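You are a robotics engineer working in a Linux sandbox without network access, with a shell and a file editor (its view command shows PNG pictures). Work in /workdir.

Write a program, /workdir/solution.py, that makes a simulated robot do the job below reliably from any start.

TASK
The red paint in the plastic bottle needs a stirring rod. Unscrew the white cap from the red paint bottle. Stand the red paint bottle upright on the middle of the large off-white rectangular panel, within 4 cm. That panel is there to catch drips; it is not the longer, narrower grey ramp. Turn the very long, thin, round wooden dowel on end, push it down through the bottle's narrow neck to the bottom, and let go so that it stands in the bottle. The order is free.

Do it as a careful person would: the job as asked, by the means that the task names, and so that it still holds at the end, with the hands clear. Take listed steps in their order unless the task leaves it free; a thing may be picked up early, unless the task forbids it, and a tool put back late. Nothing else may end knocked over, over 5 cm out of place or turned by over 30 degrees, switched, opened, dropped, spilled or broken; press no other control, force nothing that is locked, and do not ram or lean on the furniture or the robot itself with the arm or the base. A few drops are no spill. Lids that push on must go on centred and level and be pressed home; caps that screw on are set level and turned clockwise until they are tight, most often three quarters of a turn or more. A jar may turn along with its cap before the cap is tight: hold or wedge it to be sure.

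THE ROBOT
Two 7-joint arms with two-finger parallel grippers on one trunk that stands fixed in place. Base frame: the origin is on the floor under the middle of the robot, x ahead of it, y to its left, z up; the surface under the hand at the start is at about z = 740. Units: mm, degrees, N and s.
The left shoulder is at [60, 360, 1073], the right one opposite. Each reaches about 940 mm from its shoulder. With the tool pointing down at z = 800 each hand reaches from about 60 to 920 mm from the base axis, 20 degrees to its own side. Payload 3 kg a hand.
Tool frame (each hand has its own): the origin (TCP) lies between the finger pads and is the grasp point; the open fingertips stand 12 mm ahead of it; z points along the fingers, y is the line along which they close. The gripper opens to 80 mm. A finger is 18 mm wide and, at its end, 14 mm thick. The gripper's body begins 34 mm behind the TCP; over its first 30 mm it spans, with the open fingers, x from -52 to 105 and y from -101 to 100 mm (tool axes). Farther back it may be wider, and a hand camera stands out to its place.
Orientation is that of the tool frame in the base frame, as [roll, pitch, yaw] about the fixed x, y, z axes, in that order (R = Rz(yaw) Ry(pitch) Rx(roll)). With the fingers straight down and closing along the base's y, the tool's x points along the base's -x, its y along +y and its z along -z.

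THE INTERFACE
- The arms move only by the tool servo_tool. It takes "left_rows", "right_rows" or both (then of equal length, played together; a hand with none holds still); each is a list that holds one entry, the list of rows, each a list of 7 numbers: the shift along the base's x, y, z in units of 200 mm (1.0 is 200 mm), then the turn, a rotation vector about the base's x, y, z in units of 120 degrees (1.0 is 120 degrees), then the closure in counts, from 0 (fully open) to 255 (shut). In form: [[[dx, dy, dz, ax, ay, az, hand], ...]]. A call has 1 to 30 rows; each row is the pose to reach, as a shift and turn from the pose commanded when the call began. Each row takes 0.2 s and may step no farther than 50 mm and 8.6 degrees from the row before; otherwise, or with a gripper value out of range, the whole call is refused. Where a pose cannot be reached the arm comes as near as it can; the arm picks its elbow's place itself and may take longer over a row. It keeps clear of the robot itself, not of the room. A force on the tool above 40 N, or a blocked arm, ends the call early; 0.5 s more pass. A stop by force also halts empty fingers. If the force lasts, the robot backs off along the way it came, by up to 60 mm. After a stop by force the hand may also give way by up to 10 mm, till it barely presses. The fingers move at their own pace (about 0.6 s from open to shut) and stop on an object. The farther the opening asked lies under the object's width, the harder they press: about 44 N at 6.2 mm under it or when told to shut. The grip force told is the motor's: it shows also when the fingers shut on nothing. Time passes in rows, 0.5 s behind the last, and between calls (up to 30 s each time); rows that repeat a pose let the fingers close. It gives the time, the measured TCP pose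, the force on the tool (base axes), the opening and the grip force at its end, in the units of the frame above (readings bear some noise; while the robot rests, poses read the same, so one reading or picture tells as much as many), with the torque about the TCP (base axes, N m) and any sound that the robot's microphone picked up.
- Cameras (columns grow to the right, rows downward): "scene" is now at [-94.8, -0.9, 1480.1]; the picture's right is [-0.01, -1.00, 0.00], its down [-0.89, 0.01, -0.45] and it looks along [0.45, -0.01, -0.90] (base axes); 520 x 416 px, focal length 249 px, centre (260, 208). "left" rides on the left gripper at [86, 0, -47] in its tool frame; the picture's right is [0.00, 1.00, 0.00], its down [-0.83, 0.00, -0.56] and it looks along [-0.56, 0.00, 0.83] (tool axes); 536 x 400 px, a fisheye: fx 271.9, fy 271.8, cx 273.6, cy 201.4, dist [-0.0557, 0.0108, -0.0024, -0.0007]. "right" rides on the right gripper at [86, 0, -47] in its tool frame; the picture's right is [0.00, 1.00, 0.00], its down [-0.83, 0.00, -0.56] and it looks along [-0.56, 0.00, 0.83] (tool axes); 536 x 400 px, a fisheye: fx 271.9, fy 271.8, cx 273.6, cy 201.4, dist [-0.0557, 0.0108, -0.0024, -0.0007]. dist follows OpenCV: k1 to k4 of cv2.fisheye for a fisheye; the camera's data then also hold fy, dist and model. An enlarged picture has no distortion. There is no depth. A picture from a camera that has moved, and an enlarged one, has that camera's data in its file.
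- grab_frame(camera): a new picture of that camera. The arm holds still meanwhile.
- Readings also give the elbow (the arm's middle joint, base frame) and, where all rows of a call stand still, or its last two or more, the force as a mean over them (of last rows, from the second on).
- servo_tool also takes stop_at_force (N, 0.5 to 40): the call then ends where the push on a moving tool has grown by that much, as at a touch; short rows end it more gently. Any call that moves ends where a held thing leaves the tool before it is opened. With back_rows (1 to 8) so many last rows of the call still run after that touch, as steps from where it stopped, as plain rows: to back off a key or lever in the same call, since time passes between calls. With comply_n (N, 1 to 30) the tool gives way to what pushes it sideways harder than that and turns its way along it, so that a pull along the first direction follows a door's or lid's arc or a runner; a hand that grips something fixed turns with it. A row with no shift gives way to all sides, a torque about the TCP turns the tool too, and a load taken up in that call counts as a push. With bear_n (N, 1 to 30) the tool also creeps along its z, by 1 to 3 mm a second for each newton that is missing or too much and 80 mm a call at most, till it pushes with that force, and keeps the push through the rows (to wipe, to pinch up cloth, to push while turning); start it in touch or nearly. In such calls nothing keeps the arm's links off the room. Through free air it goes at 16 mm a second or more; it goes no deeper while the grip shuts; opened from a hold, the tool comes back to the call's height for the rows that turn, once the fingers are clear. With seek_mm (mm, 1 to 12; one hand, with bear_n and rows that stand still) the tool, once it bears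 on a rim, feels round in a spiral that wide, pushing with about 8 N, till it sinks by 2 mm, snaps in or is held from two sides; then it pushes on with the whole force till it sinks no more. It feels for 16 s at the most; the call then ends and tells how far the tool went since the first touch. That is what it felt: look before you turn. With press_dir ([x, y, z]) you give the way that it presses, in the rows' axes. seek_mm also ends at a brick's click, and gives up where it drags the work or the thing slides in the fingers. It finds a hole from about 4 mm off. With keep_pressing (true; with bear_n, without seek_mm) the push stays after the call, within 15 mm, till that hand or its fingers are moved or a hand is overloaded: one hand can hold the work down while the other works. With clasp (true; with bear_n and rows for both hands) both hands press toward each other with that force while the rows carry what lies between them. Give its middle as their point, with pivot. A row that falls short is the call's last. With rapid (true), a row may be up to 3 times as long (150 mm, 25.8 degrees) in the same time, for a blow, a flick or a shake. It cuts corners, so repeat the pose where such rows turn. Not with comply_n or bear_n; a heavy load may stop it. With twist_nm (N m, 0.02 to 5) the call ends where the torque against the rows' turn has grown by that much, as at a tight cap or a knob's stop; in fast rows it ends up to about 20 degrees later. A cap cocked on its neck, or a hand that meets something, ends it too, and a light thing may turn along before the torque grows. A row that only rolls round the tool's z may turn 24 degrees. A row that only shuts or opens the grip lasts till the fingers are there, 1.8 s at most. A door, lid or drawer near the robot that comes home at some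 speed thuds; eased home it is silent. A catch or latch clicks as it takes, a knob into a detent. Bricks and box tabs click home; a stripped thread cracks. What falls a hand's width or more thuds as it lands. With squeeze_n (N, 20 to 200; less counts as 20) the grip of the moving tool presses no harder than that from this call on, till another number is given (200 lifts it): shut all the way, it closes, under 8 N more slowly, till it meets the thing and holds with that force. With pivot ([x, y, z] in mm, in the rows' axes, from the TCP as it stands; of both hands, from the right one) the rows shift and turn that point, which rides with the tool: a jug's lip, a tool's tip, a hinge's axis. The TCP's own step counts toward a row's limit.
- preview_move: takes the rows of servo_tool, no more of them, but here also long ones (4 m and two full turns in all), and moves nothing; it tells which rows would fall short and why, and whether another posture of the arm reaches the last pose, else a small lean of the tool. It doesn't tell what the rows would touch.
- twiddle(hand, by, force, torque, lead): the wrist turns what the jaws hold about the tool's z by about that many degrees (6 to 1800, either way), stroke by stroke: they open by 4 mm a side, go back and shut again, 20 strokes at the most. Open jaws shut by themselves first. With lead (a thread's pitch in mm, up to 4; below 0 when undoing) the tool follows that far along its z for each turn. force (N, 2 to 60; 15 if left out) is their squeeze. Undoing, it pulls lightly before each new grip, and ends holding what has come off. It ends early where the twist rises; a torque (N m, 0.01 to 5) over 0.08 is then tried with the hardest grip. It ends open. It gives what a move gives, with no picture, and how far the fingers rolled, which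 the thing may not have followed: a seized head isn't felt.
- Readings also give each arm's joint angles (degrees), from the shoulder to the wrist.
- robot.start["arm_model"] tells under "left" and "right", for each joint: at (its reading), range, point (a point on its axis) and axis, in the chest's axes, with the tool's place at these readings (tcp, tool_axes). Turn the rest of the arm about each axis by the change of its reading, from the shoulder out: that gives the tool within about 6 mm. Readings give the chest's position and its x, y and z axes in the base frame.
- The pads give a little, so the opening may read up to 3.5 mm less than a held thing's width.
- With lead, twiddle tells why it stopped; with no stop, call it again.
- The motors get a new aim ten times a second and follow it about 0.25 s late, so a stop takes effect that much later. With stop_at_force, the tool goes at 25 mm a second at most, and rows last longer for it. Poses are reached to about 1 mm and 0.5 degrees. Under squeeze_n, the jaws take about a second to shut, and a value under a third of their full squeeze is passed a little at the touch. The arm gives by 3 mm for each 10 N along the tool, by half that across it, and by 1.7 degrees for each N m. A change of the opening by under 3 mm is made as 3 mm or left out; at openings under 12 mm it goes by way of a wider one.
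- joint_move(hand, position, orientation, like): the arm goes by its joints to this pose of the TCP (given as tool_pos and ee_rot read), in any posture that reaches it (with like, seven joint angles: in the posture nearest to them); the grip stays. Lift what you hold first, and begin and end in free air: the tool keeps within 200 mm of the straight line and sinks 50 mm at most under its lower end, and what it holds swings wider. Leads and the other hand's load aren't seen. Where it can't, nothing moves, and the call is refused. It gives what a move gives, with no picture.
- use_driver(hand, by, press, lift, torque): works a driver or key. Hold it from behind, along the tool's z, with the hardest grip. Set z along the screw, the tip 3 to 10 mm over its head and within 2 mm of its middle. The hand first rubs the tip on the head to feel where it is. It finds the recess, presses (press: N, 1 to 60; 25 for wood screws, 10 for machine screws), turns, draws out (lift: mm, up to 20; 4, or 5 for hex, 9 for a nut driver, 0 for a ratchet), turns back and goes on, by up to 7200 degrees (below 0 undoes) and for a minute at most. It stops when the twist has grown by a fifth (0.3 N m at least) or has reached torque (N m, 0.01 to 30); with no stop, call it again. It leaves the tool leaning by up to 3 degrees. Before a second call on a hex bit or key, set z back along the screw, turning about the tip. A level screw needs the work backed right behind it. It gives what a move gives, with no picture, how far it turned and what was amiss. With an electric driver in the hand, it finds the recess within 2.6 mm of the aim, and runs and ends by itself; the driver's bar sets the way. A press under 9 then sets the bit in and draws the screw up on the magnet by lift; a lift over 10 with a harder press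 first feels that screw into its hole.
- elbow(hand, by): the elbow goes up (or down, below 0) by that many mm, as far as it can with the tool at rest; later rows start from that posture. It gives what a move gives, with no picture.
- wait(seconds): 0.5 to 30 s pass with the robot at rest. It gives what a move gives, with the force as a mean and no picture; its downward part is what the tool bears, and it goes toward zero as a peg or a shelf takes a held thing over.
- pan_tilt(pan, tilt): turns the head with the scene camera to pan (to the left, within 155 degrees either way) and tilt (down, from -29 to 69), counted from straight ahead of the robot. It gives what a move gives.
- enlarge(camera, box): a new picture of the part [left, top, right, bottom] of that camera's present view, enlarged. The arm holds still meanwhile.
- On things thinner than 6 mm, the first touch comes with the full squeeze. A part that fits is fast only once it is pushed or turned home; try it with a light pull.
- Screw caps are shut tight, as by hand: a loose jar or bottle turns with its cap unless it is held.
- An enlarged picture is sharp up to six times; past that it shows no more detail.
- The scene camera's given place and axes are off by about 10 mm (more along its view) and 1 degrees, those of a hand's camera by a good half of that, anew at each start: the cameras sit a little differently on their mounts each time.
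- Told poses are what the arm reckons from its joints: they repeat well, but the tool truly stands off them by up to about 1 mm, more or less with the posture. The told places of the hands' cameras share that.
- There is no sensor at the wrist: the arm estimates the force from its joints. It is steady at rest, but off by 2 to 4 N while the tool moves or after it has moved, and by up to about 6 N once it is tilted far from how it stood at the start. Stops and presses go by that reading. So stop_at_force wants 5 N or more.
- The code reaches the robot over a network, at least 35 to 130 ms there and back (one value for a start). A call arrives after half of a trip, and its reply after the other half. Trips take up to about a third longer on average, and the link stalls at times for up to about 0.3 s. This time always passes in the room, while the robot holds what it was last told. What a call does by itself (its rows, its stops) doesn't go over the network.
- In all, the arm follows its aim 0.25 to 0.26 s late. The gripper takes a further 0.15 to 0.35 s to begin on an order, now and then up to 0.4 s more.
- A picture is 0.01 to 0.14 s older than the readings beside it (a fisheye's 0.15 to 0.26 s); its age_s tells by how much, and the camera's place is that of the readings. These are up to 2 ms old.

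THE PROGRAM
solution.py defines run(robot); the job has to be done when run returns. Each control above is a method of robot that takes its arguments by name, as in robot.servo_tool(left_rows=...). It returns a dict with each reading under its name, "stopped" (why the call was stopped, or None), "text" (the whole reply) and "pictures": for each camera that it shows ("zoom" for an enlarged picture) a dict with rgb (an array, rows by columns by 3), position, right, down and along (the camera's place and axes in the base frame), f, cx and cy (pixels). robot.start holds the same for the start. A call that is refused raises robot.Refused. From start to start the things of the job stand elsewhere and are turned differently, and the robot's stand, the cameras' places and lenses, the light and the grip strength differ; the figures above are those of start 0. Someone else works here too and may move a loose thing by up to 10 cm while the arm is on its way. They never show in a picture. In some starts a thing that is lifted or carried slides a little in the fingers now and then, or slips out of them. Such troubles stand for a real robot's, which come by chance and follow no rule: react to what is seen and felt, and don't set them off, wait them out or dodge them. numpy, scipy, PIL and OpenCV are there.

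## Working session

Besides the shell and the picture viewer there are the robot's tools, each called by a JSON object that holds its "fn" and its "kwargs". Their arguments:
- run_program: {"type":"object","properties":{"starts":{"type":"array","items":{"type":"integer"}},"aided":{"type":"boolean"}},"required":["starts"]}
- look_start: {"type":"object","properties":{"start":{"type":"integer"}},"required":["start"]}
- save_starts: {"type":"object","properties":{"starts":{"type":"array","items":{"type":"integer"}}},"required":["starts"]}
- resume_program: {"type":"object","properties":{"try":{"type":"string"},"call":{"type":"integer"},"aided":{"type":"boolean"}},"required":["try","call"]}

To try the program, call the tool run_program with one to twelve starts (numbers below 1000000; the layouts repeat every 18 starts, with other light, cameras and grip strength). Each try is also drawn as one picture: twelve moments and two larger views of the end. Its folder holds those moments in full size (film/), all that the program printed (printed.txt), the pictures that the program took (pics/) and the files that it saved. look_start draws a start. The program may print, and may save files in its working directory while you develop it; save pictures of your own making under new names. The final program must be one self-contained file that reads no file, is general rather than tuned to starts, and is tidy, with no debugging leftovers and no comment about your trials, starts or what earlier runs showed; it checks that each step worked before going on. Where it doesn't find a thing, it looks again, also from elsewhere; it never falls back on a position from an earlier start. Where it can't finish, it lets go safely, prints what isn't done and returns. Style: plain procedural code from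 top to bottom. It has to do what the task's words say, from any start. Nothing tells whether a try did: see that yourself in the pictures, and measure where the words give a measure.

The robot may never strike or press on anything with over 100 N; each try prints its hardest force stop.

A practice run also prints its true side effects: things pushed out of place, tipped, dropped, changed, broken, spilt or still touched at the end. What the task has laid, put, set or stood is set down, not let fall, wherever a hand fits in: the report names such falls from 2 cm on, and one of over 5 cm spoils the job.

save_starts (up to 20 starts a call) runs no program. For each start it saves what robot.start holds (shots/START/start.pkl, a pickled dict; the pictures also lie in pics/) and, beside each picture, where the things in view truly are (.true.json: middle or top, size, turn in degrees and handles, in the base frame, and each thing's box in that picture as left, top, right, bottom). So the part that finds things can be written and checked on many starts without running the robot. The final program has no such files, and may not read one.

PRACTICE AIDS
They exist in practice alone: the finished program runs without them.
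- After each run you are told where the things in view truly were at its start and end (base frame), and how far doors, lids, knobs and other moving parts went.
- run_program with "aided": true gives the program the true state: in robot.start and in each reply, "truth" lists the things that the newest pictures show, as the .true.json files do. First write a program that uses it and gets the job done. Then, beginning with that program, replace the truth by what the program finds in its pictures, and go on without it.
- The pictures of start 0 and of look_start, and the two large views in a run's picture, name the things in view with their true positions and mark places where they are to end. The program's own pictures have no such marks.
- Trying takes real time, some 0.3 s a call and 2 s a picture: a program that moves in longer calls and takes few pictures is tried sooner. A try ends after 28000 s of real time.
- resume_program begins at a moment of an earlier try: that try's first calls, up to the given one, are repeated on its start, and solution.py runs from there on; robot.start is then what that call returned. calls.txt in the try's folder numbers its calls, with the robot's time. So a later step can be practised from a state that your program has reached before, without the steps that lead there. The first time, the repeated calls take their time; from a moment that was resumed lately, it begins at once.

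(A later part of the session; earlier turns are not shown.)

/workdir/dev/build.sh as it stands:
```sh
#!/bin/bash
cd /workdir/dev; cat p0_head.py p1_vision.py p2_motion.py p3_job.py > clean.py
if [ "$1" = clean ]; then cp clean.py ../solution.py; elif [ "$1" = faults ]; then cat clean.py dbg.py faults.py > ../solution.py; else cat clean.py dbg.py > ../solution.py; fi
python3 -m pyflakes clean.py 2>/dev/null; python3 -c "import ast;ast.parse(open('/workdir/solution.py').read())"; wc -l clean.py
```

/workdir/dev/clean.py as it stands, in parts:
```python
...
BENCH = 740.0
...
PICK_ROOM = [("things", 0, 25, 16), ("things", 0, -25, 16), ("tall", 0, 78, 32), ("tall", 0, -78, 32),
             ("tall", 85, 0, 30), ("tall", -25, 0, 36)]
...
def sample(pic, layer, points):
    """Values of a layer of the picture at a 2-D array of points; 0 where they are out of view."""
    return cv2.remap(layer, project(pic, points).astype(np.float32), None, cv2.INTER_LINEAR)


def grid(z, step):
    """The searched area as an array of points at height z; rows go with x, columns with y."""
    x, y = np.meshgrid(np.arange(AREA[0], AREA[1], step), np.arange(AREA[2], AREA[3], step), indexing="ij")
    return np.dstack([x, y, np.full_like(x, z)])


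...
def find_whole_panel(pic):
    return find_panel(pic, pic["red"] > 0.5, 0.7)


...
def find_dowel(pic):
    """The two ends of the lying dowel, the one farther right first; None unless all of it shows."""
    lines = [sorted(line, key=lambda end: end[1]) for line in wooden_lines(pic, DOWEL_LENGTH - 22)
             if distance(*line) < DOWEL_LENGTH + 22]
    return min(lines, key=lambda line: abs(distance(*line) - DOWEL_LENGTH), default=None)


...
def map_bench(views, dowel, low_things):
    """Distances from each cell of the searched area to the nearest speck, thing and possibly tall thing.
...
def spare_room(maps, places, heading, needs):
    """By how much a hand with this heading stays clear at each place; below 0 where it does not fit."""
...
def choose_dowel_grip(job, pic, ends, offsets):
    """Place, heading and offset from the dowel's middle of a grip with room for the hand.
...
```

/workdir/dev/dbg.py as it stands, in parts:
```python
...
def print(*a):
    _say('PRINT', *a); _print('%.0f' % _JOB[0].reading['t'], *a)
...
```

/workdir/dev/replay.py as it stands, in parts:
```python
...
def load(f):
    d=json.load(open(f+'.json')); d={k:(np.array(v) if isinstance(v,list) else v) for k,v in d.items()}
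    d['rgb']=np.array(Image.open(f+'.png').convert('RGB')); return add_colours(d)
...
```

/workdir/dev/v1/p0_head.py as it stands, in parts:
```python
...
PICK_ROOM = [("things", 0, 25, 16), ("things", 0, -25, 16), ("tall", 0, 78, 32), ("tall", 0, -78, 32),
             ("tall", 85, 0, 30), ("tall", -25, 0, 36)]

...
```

```bash
cd /workdir; ls runs | tail -8; ls shots | head -50 | tr '\n' ' '; cat dev/faults.py; cat dev/dbg.py; cat dev/replay.py; cat dev/sum.py
```

```text
030_start410
030_start411
031_start127
031_start311
031_start402
031_start404
031_start405
031_start407
0 1 10 11 12 13 14 15 16 17 2 3 4 5 6 7 8 9 
# ======== development only: loosens the grip in mid-stride near the panel's edge, several times over ========
import random as _rnd
_rnd.seed(_time.time_ns())
_LIM = []
_mv = move
def move(job, hand, target, *a, **k):
    if hand == 'left' and k.get('speed') == 7 and job.arms['left'].dip < 45 and _LIM and off_panel(job, job.bottle) < _LIM[0]:
        _LIM.pop(); print('FAULT slide at', round(off_panel(job, job.bottle)))
        robot = job.robot
        class Loose:
            def servo_tool(s, left_rows):
                rows = left_rows[0]; shut = rows[0][6]
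                rows = [r[:6] + [int(255 * (1 - 66.5 / 80)) if i < 2 else shut] for i, r in enumerate(rows + rows[-1:] * 3)]
                return robot.servo_tool(left_rows=[rows])
        job.robot = Loose()
        try: return _mv(job, hand, target, *a, **k)
        finally: job.robot = robot
    return _mv(job, hand, target, *a, **k)
_pb = place_bottle
def place_bottle(job):
    for i in range(4):
        _LIM[:] = [_rnd.uniform(-5, 45)]
        ok = attempt(job, _pb, ('left',), 4)
        print('ROUND', i, ok, _R[0].brief())
        if not ok or i == 3: return
        take_by_body(job, 'left', OPEN_BOTTLE, BODY_GRIP)
        carry(job, 'left', OPEN_BOTTLE, job.panel[0] + 165 * toward(270 + _rnd.uniform(-20, 20)))
STEPS[4] = (STEPS[4][0], place_bottle, ('left',), 1, True)


# ======== development logging (not part of the program) ========
import pickle as _pk, traceback as _tb, time as _time, inspect as _ins
np.set_printoptions(precision=1, suppress=True, linewidth=200)
_LOG = []; _TXT = []; _JOB = []
def _f(v):
    if isinstance(v, (tuple, list)): return '(' + ', '.join(_f(x) for x in v) + ')'
    if isinstance(v, (float, np.floating)): return '%.2f' % v
    if isinstance(v, dict): return '{}'
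    if isinstance(v, SimpleNamespace): return ''
    if isinstance(v, np.ndarray) and v.size > 8: return '[..]'
    return str(v)
def _say(*a): _TXT.append('%6.1f ' % (_JOB[0].reading['t'] if _JOB else 0) + ' '.join(map(str, a)))
def _wrap(name, args=True):
    fn = globals()[name]
    def w(*a, **k):
        try: r = fn(*a, **k)
        except Exception as e:
            _say(name, 'RAISED', e); raise
        _say(name, _f([x for x in a if not (name=='fit_bottle' and isinstance(x,list))]) if args else '', '->', _f(r), '<', _ins.stack()[1].function); return r
    globals()[name] = w
for _n in 'pinch_dowel fit_bottle find_panel find_dowel find_hanging_dowel choose_place touch_down measure_camera choose_dowel_grip see_dowel measure_tip see_panel_from_head neck_shows dowel_stands'.split(): _wrap(_n, _n in ('fit_bottle', 'touch_down', 'measure_tip', 'see_dowel'))
_start_job = start_job
def start_job(robot):
    job = _start_job(robot); _JOB[:] = [job]; return job
_add = add_colours
def add_colours(pic):
    job = _JOB[0]; st = _ins.stack()
    _LOG.append(dict(tag=st[2].function + '<' + st[3].function, cam='', pic=dict(pic), st={k: v for k, v in job.reading.items() if k not in ('pictures', 'arm_model')}, bottle=job.bottle, truth=_R[0].truth))
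    _say('PIC', len(_LOG) - 1, _LOG[-1]['tag'], _R[0].brief())
    return _add(pic)
class _Spy:
    def __init__(s, robot): s.r = robot; s.start = robot.start; s.Refused = robot.Refused; s.truth = None
    def brief(s):
        return ' '.join('%s%s t%s' % (t['name'].split()[-1], t['centre'], t.get('tilt')) for t in s.truth or [] if t['name'] in ('red paint bottle', 'lid', 'wooden dowel', 'spare floor panel'))
    def __getattr__(s, n):
        def call(**k):
            r = getattr(s.r, n)(**k); s.truth = r.get('truth')
            if n == 'servo_tool':
                h = 'left' if 'left_rows' in k else 'right'
                extra = [l for l in r['text'].split('\n') if 'reach' in l]
                _TXT.append('%6.1f   %s %s F%s gap %s G%s q %s %s %s' % (r['t'], h[0], r[h + '_tool_pos'], r[h + '_ft_force'], r[h + '_finger_gap'], r[h + '_grasp_force'], ' '.join('%d' % v for v in r[h + '_joint angles']), (r['stopped'] or '')[:110], extra or ''))
                snd = [l for l in r['text'].split('\n') if 'sound' in l or 'heard' in l]
                if snd: _TXT.append('   SOUND %s' % snd)
            return r
        return call
_R = []
_run = run
_print = print
def print(*a):
    _say('PRINT', *a); _print('%.0f' % _JOB[0].reading['t'], *a)
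def run(robot):
    _R[:] = [_Spy(robot)]
    try: _run(_R[0])
    except Exception: _TXT.append(_tb.format_exc()); raise
    finally:
        _say('errors', [_f(a.camera_error) for a in _JOB[0].arms.values()])
        _pk.dump(_LOG, open('log.pkl', 'wb')); open('trace.txt', 'w').write('\n'.join(_TXT) + '\n')
import sys, json, glob, os
import numpy as np
from PIL import Image
sys.path.insert(0,'/workdir/dev')
from clean import *
np.set_printoptions(precision=1, suppress=True)
def load(f):
    d=json.load(open(f+'.json')); d={k:(np.array(v) if isinstance(v,list) else v) for k,v in d.items()}
    d['rgb']=np.array(Image.open(f+'.png').convert('RGB')); return add_colours(d)
if __name__=='__main__':
    run_, first = sys.argv[1], int(sys.argv[2])
    ref=None
    for f in sorted(glob.glob('runs/%s/pics/*_left.png'%run_)):
        n=int(os.path.basename(f)[:3])
        if n<first: continue
        pic=load(f[:-4])
        if pic['along'][2]<-0.7: print(n,'from above'); continue
        tcp=pic['position']-[0,47,86]
        guess=tcp+(ref if ref is not None else [0,0,-58])
        b,m=fit_bottle(pic,guess,OPEN_BOTTLE,height=True)
        if ref is None: err=b-(tcp+[0,0,-58]); 
        ref=b-tcp
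        print(n,'tcp',tcp,'base',b-err,'rel',b-err-tcp,'match %.2f'%m)
import sys,glob,re,pickle,numpy as np
for d in sorted(sum([glob.glob(f'/workdir/runs/{a}*') for a in sys.argv[1:]],[]),key=lambda d:(d.split('/')[-1][:3],int(d.split('start')[-1]))):
    try: T=open(d+'/trace.txt').read().split('\n')
    except Exception: print(d,'no trace'); continue
    out=[]; prev={}
    for i,l in enumerate(T):
        t=l[:6].strip()
        if 'PRINT' in l and 'stands on the panel with' not in l: out.append(t+l.split('PRINT')[1])
        if 'SOUND' in l or 'Traceback' in l: out.append(l.strip()[:140])
        if "out of reach" in l: out.append(t+' REACH '+l.split('reach')[-1][-120:])
        if 'stopped' in l and 'as much as was asked' not in l and 'left the tool' not in l: out.append(l[:230])
        if 'fit_bottle' in l and '< carry' in l:
            m=re.findall(r'\[([^\]]*)\]',l); a,b=[np.array(x.split(),float) for x in m[:2]]
            if np.abs(a-b).max()>3.2: out.append(f'{t} SLID {np.round(b-a,1)} at {a}')
        if 'measure_tip (' in l and '->' in l:
            m=re.findall(r'\[([^\]]*)\]',l)
            if len(m)>1:
                a,b=[np.array(x.split(),float) for x in m[:2]]
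                if np.abs(a-b).max()>4.5: out.append(f'{t} TIP {np.round(b-a,1)}')
        if 'touch_down (' in l and '->' in l and abs(float(l.split('->')[1].split()[0]))>2.2: out.append(l.strip())
        if 'see_panel_from_head  -> None' in l: out.append(t+' head None')
    print(d.split('/')[-1],'|',' ; '.join(out))
```

View /workdir/start0/pics/000_scene.png

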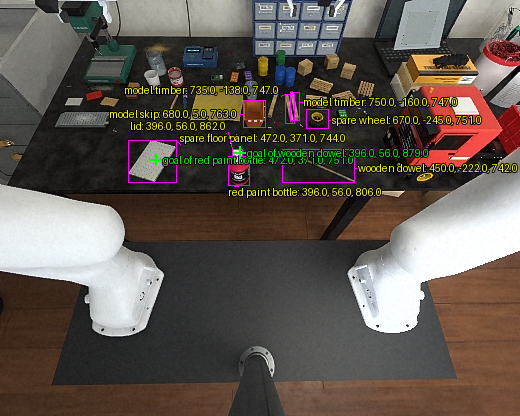

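```bash
cd /workdir; cat > dev/t10.py <<'EOF'
import sys, glob, os
sys.path.insert(0,'/workdir/dev')
import clean
from replay import *
for d in sorted(glob.glob('runs/030_*')+glob.glob('runs/027_*')+glob.glob('runs/031_*')):
    L=sorted(glob.glob(d+'/pics/*_left.png')); R=sorted(glob.glob(d+'/pics/*_right.png'))
    panel=None
    for f in L[:3]:
        panel=panel or find_whole_panel(load(f[:-4]))
    n=0
    for f in R[4:]:
        j=json.load(open(f[:-4]+'.json'))
        if j['position'][2]<1150: continue
        pic=load(f[:-4]); dw=find_dowel(pic)
        if dw is None: continue
        n+=1
        if n>2: break
        job=SimpleNamespace(panel=panel,dowel=dw,cap=None)
        # cap as low thing: white blob near (460,-70)
        pts=grid(BENCH+28,2.0); w=sample(pic,pic['white'],pts)>0.5
        w&=np.linalg.norm(pts[...,:2]-[460,-70],axis=2)<120
        w=cv2.morphologyEx(w.astype(np.uint8),cv2.MORPH_OPEN,np.ones((9,9),np.uint8))>0
        if w.any():
            k,lab,st,_=cv2.connectedComponentsWithStats(w.astype(np.uint8))
            c=[pts[lab==i].mean(0) for i in range(1,k)]
            job.cap=min(c,key=lambda p:p[1])[:2]
        out=[]
        for r in (30,50,60):
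            clean.PICK_ROOM[4]=("tall",85,0,r)
            try:
                p,h,o=clean.choose_dowel_grip(job,pic,dw,np.arange(20.0,105.0,5.0))
                maps=map_bench([(pic,0)],dw,[(panel[0],120)]+([] if job.cap is None else [(job.cap,45)]))
                sp=[float(spare_room(maps,p[None],h,[n_])[0]) for n_ in clean.PICK_ROOM]
                out.append('r%d h%3d o%3d cam%4d min%4d'%(r,h,o,sp[4]+r,min(sp)))
            except Setback as e: out.append('r%d FAIL'%r)
        print(d[5:],os.path.basename(f)[:3],dw[0].round(),' | '.join(out))
EOF
python3 dev/t10.py
```

```text
027_start300 101 [ 426. -400.] r30 h240 o 50 cam 145 min 115 | r50 h240 o 50 cam 145 min  95 | r60 h240 o 50 cam 145 min  85
027_start301 119 [ 430. -298.] r30 h240 o 50 cam 144 min 114 | r50 h240 o 50 cam 144 min  94 | r60 h240 o 50 cam 144 min  84
027_start302 103 [ 380. -293.] r30 h239 o 50 cam 143 min 107 | r50 h239 o 50 cam 143 min  93 | r60 h239 o 50 cam 143 min  83
027_start303 107 [ 414. -397.] r30 h239 o 50 cam 141 min 111 | r50 h239 o 50 cam 141 min  91 | r60 h239 o 50 cam 141 min  81
027_start303 122 [ 431. -491.] r30 h239 o 50 cam  56 min  26 | r50 h239 o 45 cam  60 min  10 | r60 h239 o 20 cam  69 min   9
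027_start304 099 [ 373. -342.] r30 h240 o 50 cam 147 min 117 | r50 h240 o 50 cam 147 min  97 | r60 h240 o 50 cam 147 min  87
027_start305 106 [ 390. -297.] r30 h239 o 50 cam 140 min 110 | r50 h239 o 50 cam 140 min  90 | r60 h239 o 50 cam 140 min  80
027_start306 101 [ 376. -349.] r30 h240 o 50 cam 147 min 117 | r50 h240 o 50 cam 147 min  97 | r60 h240 o 50 cam 147 min  87
027_start307 104 [ 334. -339.] r30 h240 o 50 cam 142 min 112 | r50 h240 o 50 cam 142 min  92 | r60 h240 o 50 cam 142 min  82
027_start308 079 [ 380. -344.] r30 h240 o 50 cam 144 min 114 | r50 h240 o 50 cam 144 min  94 | r60 h240 o 50 cam 144 min  84
027_start309 103 [ 386. -294.] r30 h240 o 50 cam 144 min 105 | r50 h240 o 50 cam 144 min  94 | r60 h240 o 50 cam 144 min  84
027_start310 101 [ 374. -399.] r30 h239 o 50 cam 150 min 110 | r50 h239 o 50 cam 150 min 100 | r60 h239 o 50 cam 150 min  90
027_start311 101 [ 375. -342.] r30 h239 o 50 cam 139 min 109 | r50 h239 o 50 cam 139 min  89 | r60 h239 o 50 cam 139 min  79
027_start311 126 [ 380. -344.] r30 h239 o 50 cam 135 min 105 | r50 h239 o 50 cam 135 min  85 | r60 h239 o 50 cam 135 min  75
030_start400 102 [ 372. -401.] r30 h240 o 50 cam 143 min  48 | r50 h240 o 50 cam 143 min  48 | r60 h240 o 50 cam 143 min  48
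030_start401 102 [ 385. -351.] r30 h240 o 50 cam 141 min 111 | r50 h240 o 50 cam 141 min  91 | r60 h240 o 50 cam 141 min  81
030_start402 101 [ 387. -394.] r30 h239 o 50 cam 139 min 109 | r50 h239 o 50 cam 139 min  89 | r60 h239 o 50 cam 139 min  79
030_start402 116 [ 360. -457.] r30 h239 o 50 cam  91 min  61 | r50 h239 o 50 cam  91 min  41 | r60 h239 o 50 cam  91 min  31
030_start403 100 [ 427. -297.] r30 h240 o 50 cam 144 min 112 | r50 h240 o 50 cam 144 min  94 | r60 h240 o 50 cam 144 min  84
030_start404 103 [ 375. -397.] r30 h239 o 50 cam 144 min 114 | r50 h239 o 50 cam 144 min  94 | r60 h239 o 50 cam 144 min  84
030_start404 126 [ 373. -393.] r30 h239 o 50 cam 147 min 117 | r50 h239 o 50 cam 147 min  97 | r60 h239 o 50 cam 147 min  87
030_start405 109 [ 385. -349.] r30 h239 o 50 cam 141 min 111 | r50 h239 o 50 cam 141 min  91 | r60 h239 o 50 cam 141 min  81
030_start405 155 [ 385. -349.] r30 h239 o 50 cam 144 min 114 | r50 h239 o 50 cam 144 min  94 | r60 h239 o 50 cam 144 min  84
030_start406 100 [ 375. -350.] r30 h240 o 50 cam 142 min 112 | r50 h240 o 50 cam 142 min  92 | r60 h240 o 50 cam 142 min  82
030_start407 114 [ 419. -355.] r30 h239 o 50 cam 147 min 117 | r50 h239 o 50 cam 147 min  97 | r60 h239 o 50 cam 147 min  87
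030_start408 101 [ 431. -394.] r30 h240 o 50 cam 145 min 115 | r50 h240 o 50 cam 145 min  95 | r60 h240 o 50 cam 145 min  85
030_start409 129 [ 428. -298.] r30 h239 o 50 cam 143 min 113 | r50 h239 o 50 cam 143 min  93 | r60 h239 o 50 cam 143 min  83
030_start410 113 [ 378. -305.] r30 h240 o 50 cam 150 min 120 | r50 h240 o 50 cam 150 min 100 | r60 h240 o 50 cam 150 min  90
030_start411 105 [ 432. -386.] r30 h239 o 50 cam 139 min 109 | r50 h239 o 50 cam 139 min  89 | r60 h239 o 50 cam 139 min  79
031_start127 020 [ 325. -341.] r30 h239 o 50 cam 142 min 112 | r50 h239 o 50 cam 142 min  92 | r60 h239 o 50 cam 142 min  82
031_start127 063 [ 326. -341.] r30 h239 o 50 cam 141 min 111 | r50 h239 o 50 cam 141 min  91 | r60 h239 o 50 cam 141 min  81
031_start311 019 [ 376. -343.] r30 h239 o 50 cam 144 min 114 | r50 h239 o 50 cam 144 min  94 | r60 h239 o 50 cam 144 min  84
031_start311 063 [ 375. -340.] r30 h239 o 50 cam 144 min 114 | r50 h239 o 50 cam 144 min  94 | r60 h239 o 50 cam 144 min  84
031_start402 019 [ 386. -394.] r30 h239 o 50 cam 143 min 113 | r50 h239 o 50 cam 143 min  93 | r60 h239 o 50 cam 143 min  83
031_start402 042 [447. 146.] r30 h274 o 50 cam  23 min -16 | r50 h274 o 50 cam  23 min -26 | r60 h274 o 50 cam  23 min -36
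031_start404 019 [ 375. -398.] r30 h239 o 50 cam 142 min 112 | r50 h239 o 50 cam 142 min  92 | r60 h239 o 50 cam 142 min  82
031_start404 062 [ 373. -393.] r30 h238 o 50 cam 143 min 113 | r50 h238 o 50 cam 143 min  93 | r60 h238 o 50 cam 143 min  83
031_start405 020 [ 384. -348.] r30 h239 o 50 cam 143 min 113 | r50 h239 o 50 cam 143 min  93 | r60 h239 o 50 cam 143 min  83
031_start405 036 [ 392. -412.] r30 h240 o 50 cam  85 min  55 | r50 h240 o 50 cam  85 min  35 | r60 h240 o 50 cam  85 min  25
031_start407 019 [ 419. -355.] r30 h239 o 50 cam 144 min 114 | r50 h239 o 50 cam 144 min  94 | r60 h239 o 50 cam 144 min  84
031_start407 062 [ 419. -355.] r30 h239 o 50 cam 142 min 112 | r50 h239 o 50 cam 142 min  92 | r60 h239 o 50 cam 142 min  82
```

```bash
cd /workdir; sed -i 's/("tall", 85, 0, 30), ("tall", -25, 0, 36)/("tall", 85, 0, 60), ("tall", -25, 0, 36)/' dev/p0_head.py; grep -n '"tall", 85' dev/p0_head.py; cat dev/exp_deep.py | head -70; grep -n -E "PIC|find_dowel|PRINT" runs/031_start402/trace.txt | cut -c1-220 | head -60; python3 -c "
from PIL import Image
im=Image.open('runs/031_start402/pics/042_right.png'); im.resize((1072,800)).save('pics/x.png')"
```

```text
54:             ("tall", 85, 0, 60), ("tall", -25, 0, 36)]


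def run(robot):
    job = start_job(robot)
    arm = job.arms["left"]
    arm.heading, arm.dip = 270, 0
    def where():
        r = robot.grab_frame(camera="right")
        return [(t["centre"], t.get("tilt")) for t in r["truth"] if t["name"] == "red paint bottle"]
    for ask in (55, 55, 53, 52, 50, 46, 0, 55):
        grip(job, "left", ask); robot.wait(seconds=0.5)
        job.reading = robot.wait(seconds=0.5)
        print(ask, gap(job, "left"), job.reading["left_grasp_force"])
        grip(job, "left", 75)
    grip(job, "left", 80)
    start = arm.position.copy()
    for d in range(0, 26, 3):
        move(job, "left", start + (0, -d, 4), speed=3)
        print(d, position(job, "left"), where())
    grip(job, "left", 52); print(gap(job, "left"), job.reading["left_grasp_force"], where())
    robot.grab_frame(camera="left")
2:   2.0 PIC 0 survey<_exp bottle[568.0, 34.0, 806.0] t0 panel[455.0, 440.0, 744.0] t0 dowel[450.0, -272.0, 742.0] t90 lid[568.0, 34.0, 862.0] t0
5:   4.5 PIC 1 survey<_exp bottle[568.0, 34.0, 806.0] t0 panel[455.0, 440.0, 744.0] t0 dowel[450.0, -272.0, 742.0] t90 lid[568.0, 34.0, 862.0] t0
8:   4.5 find_dowel  -> ([ 386.  -391.8], [ 524.6 -152.8]) < survey
12:  10.1 PIC 2 hover_over_cap<_exp bottle[568.0, 34.0, 806.0] t0 panel[455.0, 440.0, 744.0] t0 dowel[450.0, -272.0, 742.0] t90 lid[568.0, 34.0, 862.0] t0
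15:  11.6 PIC 3 measure_camera<w bottle[568.0, 34.0, 806.0] t0 panel[455.0, 440.0, 744.0] t0 dowel[450.0, -272.0, 742.0] t90 lid[568.0, 34.0, 862.0] t0
18:  14.7 PIC 4 measure_camera<w bottle[568.0, 34.0, 806.0] t0 panel[455.0, 440.0, 744.0] t0 dowel[450.0, -272.0, 742.0] t90 lid[568.0, 34.0, 862.0] t0
21:  17.9 PIC 5 measure_camera<w bottle[568.0, 34.0, 806.0] t0 panel[455.0, 440.0, 744.0] t0 dowel[450.0, -272.0, 742.0] t90 lid[568.0, 34.0, 862.0] t0
26:  23.3 PIC 6 search<look_for_dowel bottle[568.0, 34.0, 806.0] t0 panel[455.0, 440.0, 744.0] t0 dowel[450.0, -272.0, 742.0] t90
27:  23.3 find_dowel  -> ([ 379.5 -393.7], [ 521.5 -148.3]) < search
32:  29.9 PIC 7 see_dowel<w bottle[568.0, 34.0, 806.0] t0 panel[455.0, 440.0, 744.0] t0 dowel[450.0, -272.0, 742.0] t90 lid[568.0, 34.0, 862.0] t0
35:  32.3 PIC 8 see_dowel<w bottle[568.0, 34.0, 806.0] t0 panel[455.0, 440.0, 744.0] t0 dowel[450.0, -272.0, 742.0] t90 lid[568.0, 34.0, 862.0] t0
42:  37.2 PIC 9 see_dowel<w bottle[568.0, 34.0, 806.0] t0 panel[455.0, 440.0, 744.0] t0 dowel[450.0, -272.0, 742.0] t90 lid[568.0, 34.0, 862.0] t0
51:  54.0 PIC 10 _exp<attempt bottle[568.0, 34.0, 806.0] t0 panel[455.0, 440.0, 744.0] t0 dowel[481.0, -220.0, 1033.0] t0 lid[568.0, 34.0, 862.0] t0
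68:  85.5 PIC 11 search<look_for_dowel bottle[568.0, 34.0, 806.0] t0 panel[455.0, 440.0, 744.0] t0 dowel[451.0, -272.0, 742.0] t90
69:  85.5 find_dowel  -> ([ 380.4 -394.2], [ 523.4 -148.5]) < search
74:  92.1 PIC 12 see_dowel<w bottle[568.0, 34.0, 806.0] t0 panel[455.0, 440.0, 744.0] t0 dowel[451.0, -272.0, 742.0] t90 lid[568.0, 34.0, 862.0] t0
77:  94.6 PIC 13 see_dowel<w bottle[568.0, 34.0, 806.0] t0 panel[455.0, 440.0, 744.0] t0 dowel[451.0, -272.0, 742.0] t90 lid[568.0, 34.0, 862.0] t0
85: 102.5 PIC 14 see_dowel<w bottle[568.0, 34.0, 806.0] t0 panel[455.0, 440.0, 744.0] t0 dowel[451.0, -272.0, 742.0] t90 lid[568.0, 34.0, 862.0] t0
94: 119.2 PIC 15 _exp<attempt bottle[568.0, 34.0, 806.0] t0 panel[455.0, 440.0, 744.0] t0 dowel[482.0, -222.0, 1032.0] t0 lid[568.0, 34.0, 862.0] t0
111: 152.0 PIC 16 search<look_for_dowel bottle[568.0, 34.0, 806.0] t0 panel[455.0, 440.0, 744.0] t0 dowel[453.0, -271.0, 742.0] t90
112: 152.0 find_dowel  -> ([ 381.3 -393.9], [ 525.1 -148.6]) < search
117: 158.1 PIC 17 see_dowel<w bottle[568.0, 34.0, 806.0] t0 panel[455.0, 440.0, 744.0] t0 dowel[453.0, -271.0, 742.0] t90 lid[568.0, 34.0, 862.0] t0
120: 160.6 PIC 18 see_dowel<w bottle[568.0, 34.0, 806.0] t0 panel[455.0, 440.0, 744.0] t0 dowel[453.0, -271.0, 742.0] t90 lid[568.0, 34.0, 862.0] t0
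126: 164.9 PIC 19 see_dowel<w bottle[568.0, 34.0, 806.0] t0 panel[455.0, 440.0, 744.0] t0 dowel[453.0, -271.0, 742.0] t90 lid[568.0, 34.0, 862.0] t0
135: 181.6 PIC 20 _exp<attempt bottle[568.0, 34.0, 806.0] t0 panel[455.0, 440.0, 744.0] t0 dowel[483.0, -221.0, 1032.0] t0 lid[568.0, 34.0, 862.0] t0
152: 212.8 PIC 21 search<look_for_dowel bottle[568.0, 34.0, 806.0] t0 panel[455.0, 440.0, 744.0] t0 dowel[453.0, -272.0, 742.0] t90
153: 212.8 find_dowel  -> ([ 383.6 -394.3], [ 526.4 -148.5]) < search
158: 219.7 PIC 22 see_dowel<w bottle[568.0, 34.0, 806.0] t0 panel[455.0, 440.0, 744.0] t0 dowel[453.0, -272.0, 742.0] t90 lid[568.0, 34.0, 862.0] t0
161: 222.2 PIC 23 see_dowel<w bottle[568.0, 34.0, 806.0] t0 panel[455.0, 440.0, 744.0] t0 dowel[453.0, -272.0, 742.0] t90 lid[568.0, 34.0, 862.0] t0
168: 228.8 PIC 24 see_dowel<w bottle[568.0, 34.0, 806.0] t0 panel[455.0, 440.0, 744.0] t0 dowel[453.0, -272.0, 742.0] t90 lid[568.0, 34.0, 862.0] t0
177: 245.5 PIC 25 _exp<attempt bottle[568.0, 34.0, 806.0] t0 panel[455.0, 440.0, 744.0] t0 dowel[485.0, -222.0, 1032.0] t0 lid[568.0, 34.0, 862.0] t0
194: 277.8 PIC 26 search<look_for_dowel bottle[568.0, 34.0, 806.0] t0 panel[455.0, 440.0, 744.0] t0 dowel[454.0, -271.0, 742.0] t90
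195: 277.8 find_dowel  -> ([ 384.7 -392.6], [ 526.  -145.9]) < search
200: 284.4 PIC 27 see_dowel<w bottle[568.0, 34.0, 806.0] t0 panel[455.0, 440.0, 744.0] t0 dowel[454.0, -271.0, 742.0] t90 lid[568.0, 34.0, 862.0] t0
203: 286.9 PIC 28 see_dowel<w bottle[568.0, 34.0, 806.0] t0 panel[455.0, 440.0, 744.0] t0 dowel[454.0, -271.0, 742.0] t90 lid[568.0, 34.0, 862.0] t0
209: 291.2 PIC 29 see_dowel<w bottle[568.0, 34.0, 806.0] t0 panel[455.0, 440.0, 744.0] t0 dowel[454.0, -271.0, 742.0] t90 lid[568.0, 34.0, 862.0] t0
218: 308.0 PIC 30 _exp<attempt bottle[568.0, 34.0, 806.0] t0 panel[455.0, 440.0, 744.0] t0 dowel[485.0, -219.0, 1032.0] t0 lid[568.0, 34.0, 862.0] t0
235: 339.8 PIC 31 search<look_for_dowel bottle[568.0, 34.0, 806.0] t0 panel[455.0, 440.0, 744.0] t0 dowel[456.0, -272.0, 742.0] t90
236: 339.8 find_dowel  -> ([ 385.4 -393.6], [ 528.8 -148.2]) < search
241: 346.2 PIC 32 see_dowel<w bottle[568.0, 34.0, 806.0] t0 panel[455.0, 440.0, 744.0] t0 dowel[456.0, -272.0, 742.0] t90 lid[568.0, 34.0, 862.0] t0
244: 348.7 PIC 33 see_dowel<w bottle[568.0, 34.0, 806.0] t0 panel[455.0, 440.0, 744.0] t0 dowel[456.0, -272.0, 742.0] t90 lid[568.0, 34.0, 862.0] t0
251: 355.1 PIC 34 see_dowel<w bottle[568.0, 34.0, 806.0] t0 panel[455.0, 440.0, 744.0] t0 dowel[456.0, -272.0, 742.0] t90 lid[568.0, 34.0, 862.0] t0
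260: 371.8 PIC 35 _exp<attempt bottle[568.0, 34.0, 806.0] t0 panel[455.0, 440.0, 744.0] t0 dowel[488.0, -219.0, 1032.0] t0 lid[568.0, 34.0, 862.0] t0
277: 403.0 PIC 36 search<look_for_dowel bottle[568.0, 34.0, 806.0] t0 panel[455.0, 440.0, 744.0] t0 dowel[457.0, -271.0, 742.0] t90
278: 403.0 find_dowel  -> ([ 387.2 -393.8], [ 531.1 -148.6]) < search
283: 409.4 PIC 37 see_dowel<w bottle[568.0, 34.0, 806.0] t0 panel[455.0, 440.0, 744.0] t0 dowel[457.0, -271.0, 742.0] t90 lid[568.0, 34.0, 862.0] t0
286: 411.9 PIC 38 see_dowel<w bottle[568.0, 34.0, 806.0] t0 panel[455.0, 440.0, 744.0] t0 dowel[457.0, -271.0, 742.0] t90 lid[568.0, 34.0, 862.0] t0
292: 416.3 PIC 39 see_dowel<w bottle[568.0, 34.0, 806.0] t0 panel[455.0, 440.0, 744.0] t0 dowel[457.0, -271.0, 742.0] t90 lid[568.0, 34.0, 862.0] t0
301: 433.2 PIC 40 _exp<attempt bottle[568.0, 34.0, 806.0] t0 panel[455.0, 440.0, 744.0] t0 dowel[490.0, -222.0, 1032.0] t0 lid[568.0, 34.0, 862.0] t0
318: 465.5 PIC 41 search<look_for_dowel bottle[568.0, 34.0, 806.0] t0 panel[455.0, 440.0, 744.0] t0 dowel[458.0, -272.0, 742.0] t90
319: 465.5 find_dowel  -> ([ 386.3 -392.7], [ 532.1 -149. ]) < search
324: 472.2 PIC 42 see_dowel<w bottle[568.0, 34.0, 806.0] t0 panel[455.0, 440.0, 744.0] t0 dowel[458.0, -272.0, 742.0] t90 lid[568.0, 34.0, 862.0] t0
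327: 474.6 PIC 43 see_dowel<w bottle[568.0, 34.0, 806.0] t0 panel[455.0, 440.0, 744.0] t0 dowel[458.0, -272.0, 742.0] t90 lid[568.0, 34.0, 862.0] t0
334: 481.1 PIC 44 see_dowel<w bottle[568.0, 34.0, 806.0] t0 panel[455.0, 440.0, 744.0] t0 dowel[458.0, -272.0, 742.0] t90 lid[568.0, 34.0, 862.0] t0
343: 497.8 PIC 45 _exp<attempt bottle[568.0, 34.0, 806.0] t0 panel[455.0, 440.0, 744.0] t0 dowel[490.0, -222.0, 1032.0] t0 lid[568.0, 34.0, 862.0] t0
360: 530.0 PIC 46 search<look_for_dowel bottle[568.0, 34.0, 806.0] t0 panel[455.0, 440.0, 744.0] t0 dowel[459.0, -272.0, 742.0] t90
361: 530.0 find_dowel  -> ([ 386.2 -392.6], [ 533.5 -149.8]) < search
366: 536.8 PIC 47 see_dowel<w bottle[568.0, 34.0, 806.0] t0 panel[455.0, 440.0, 744.0] t0 dowel[459.0, -272.0, 742.0] t90 lid[568.0, 34.0, 862.0] t0
369: 539.3 PIC 48 see_dowel<w bottle[568.0, 34.0, 806.0] t0 panel[455.0, 440.0, 744.0] t0 dowel[459.0, -272.0, 742.0] t90 lid[568.0, 34.0, 862.0] t0
375: 543.7 PIC 49 see_dowel<w bottle[568.0, 34.0, 806.0] t0 panel[455.0, 440.0, 744.0] t0 dowel[459.0, -272.0, 742.0] t90 lid[568.0, 34.0, 862.0] t0
```

View /workdir/pics/x.png

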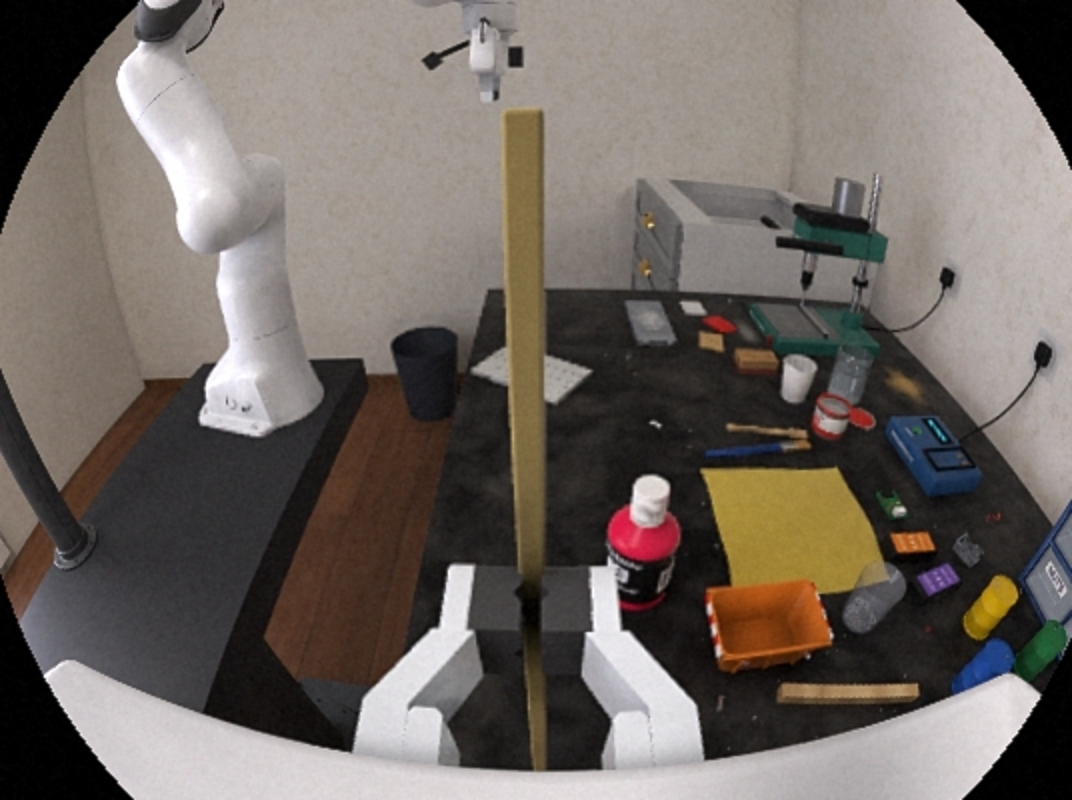

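```bash
cd /workdir; dev/build.sh clean; cp solution.py dev/final_v4.py; awk 'length>120' solution.py | wc -l; grep -n -i -E "truth|open\(|pickle|start [0-9]|trial" solution.py
```

```text
1034 clean.py
0
158:                for trial in (best + size * step, best - size * step):
159:                    value = score(trial)
161:                        best, top = trial, value
```

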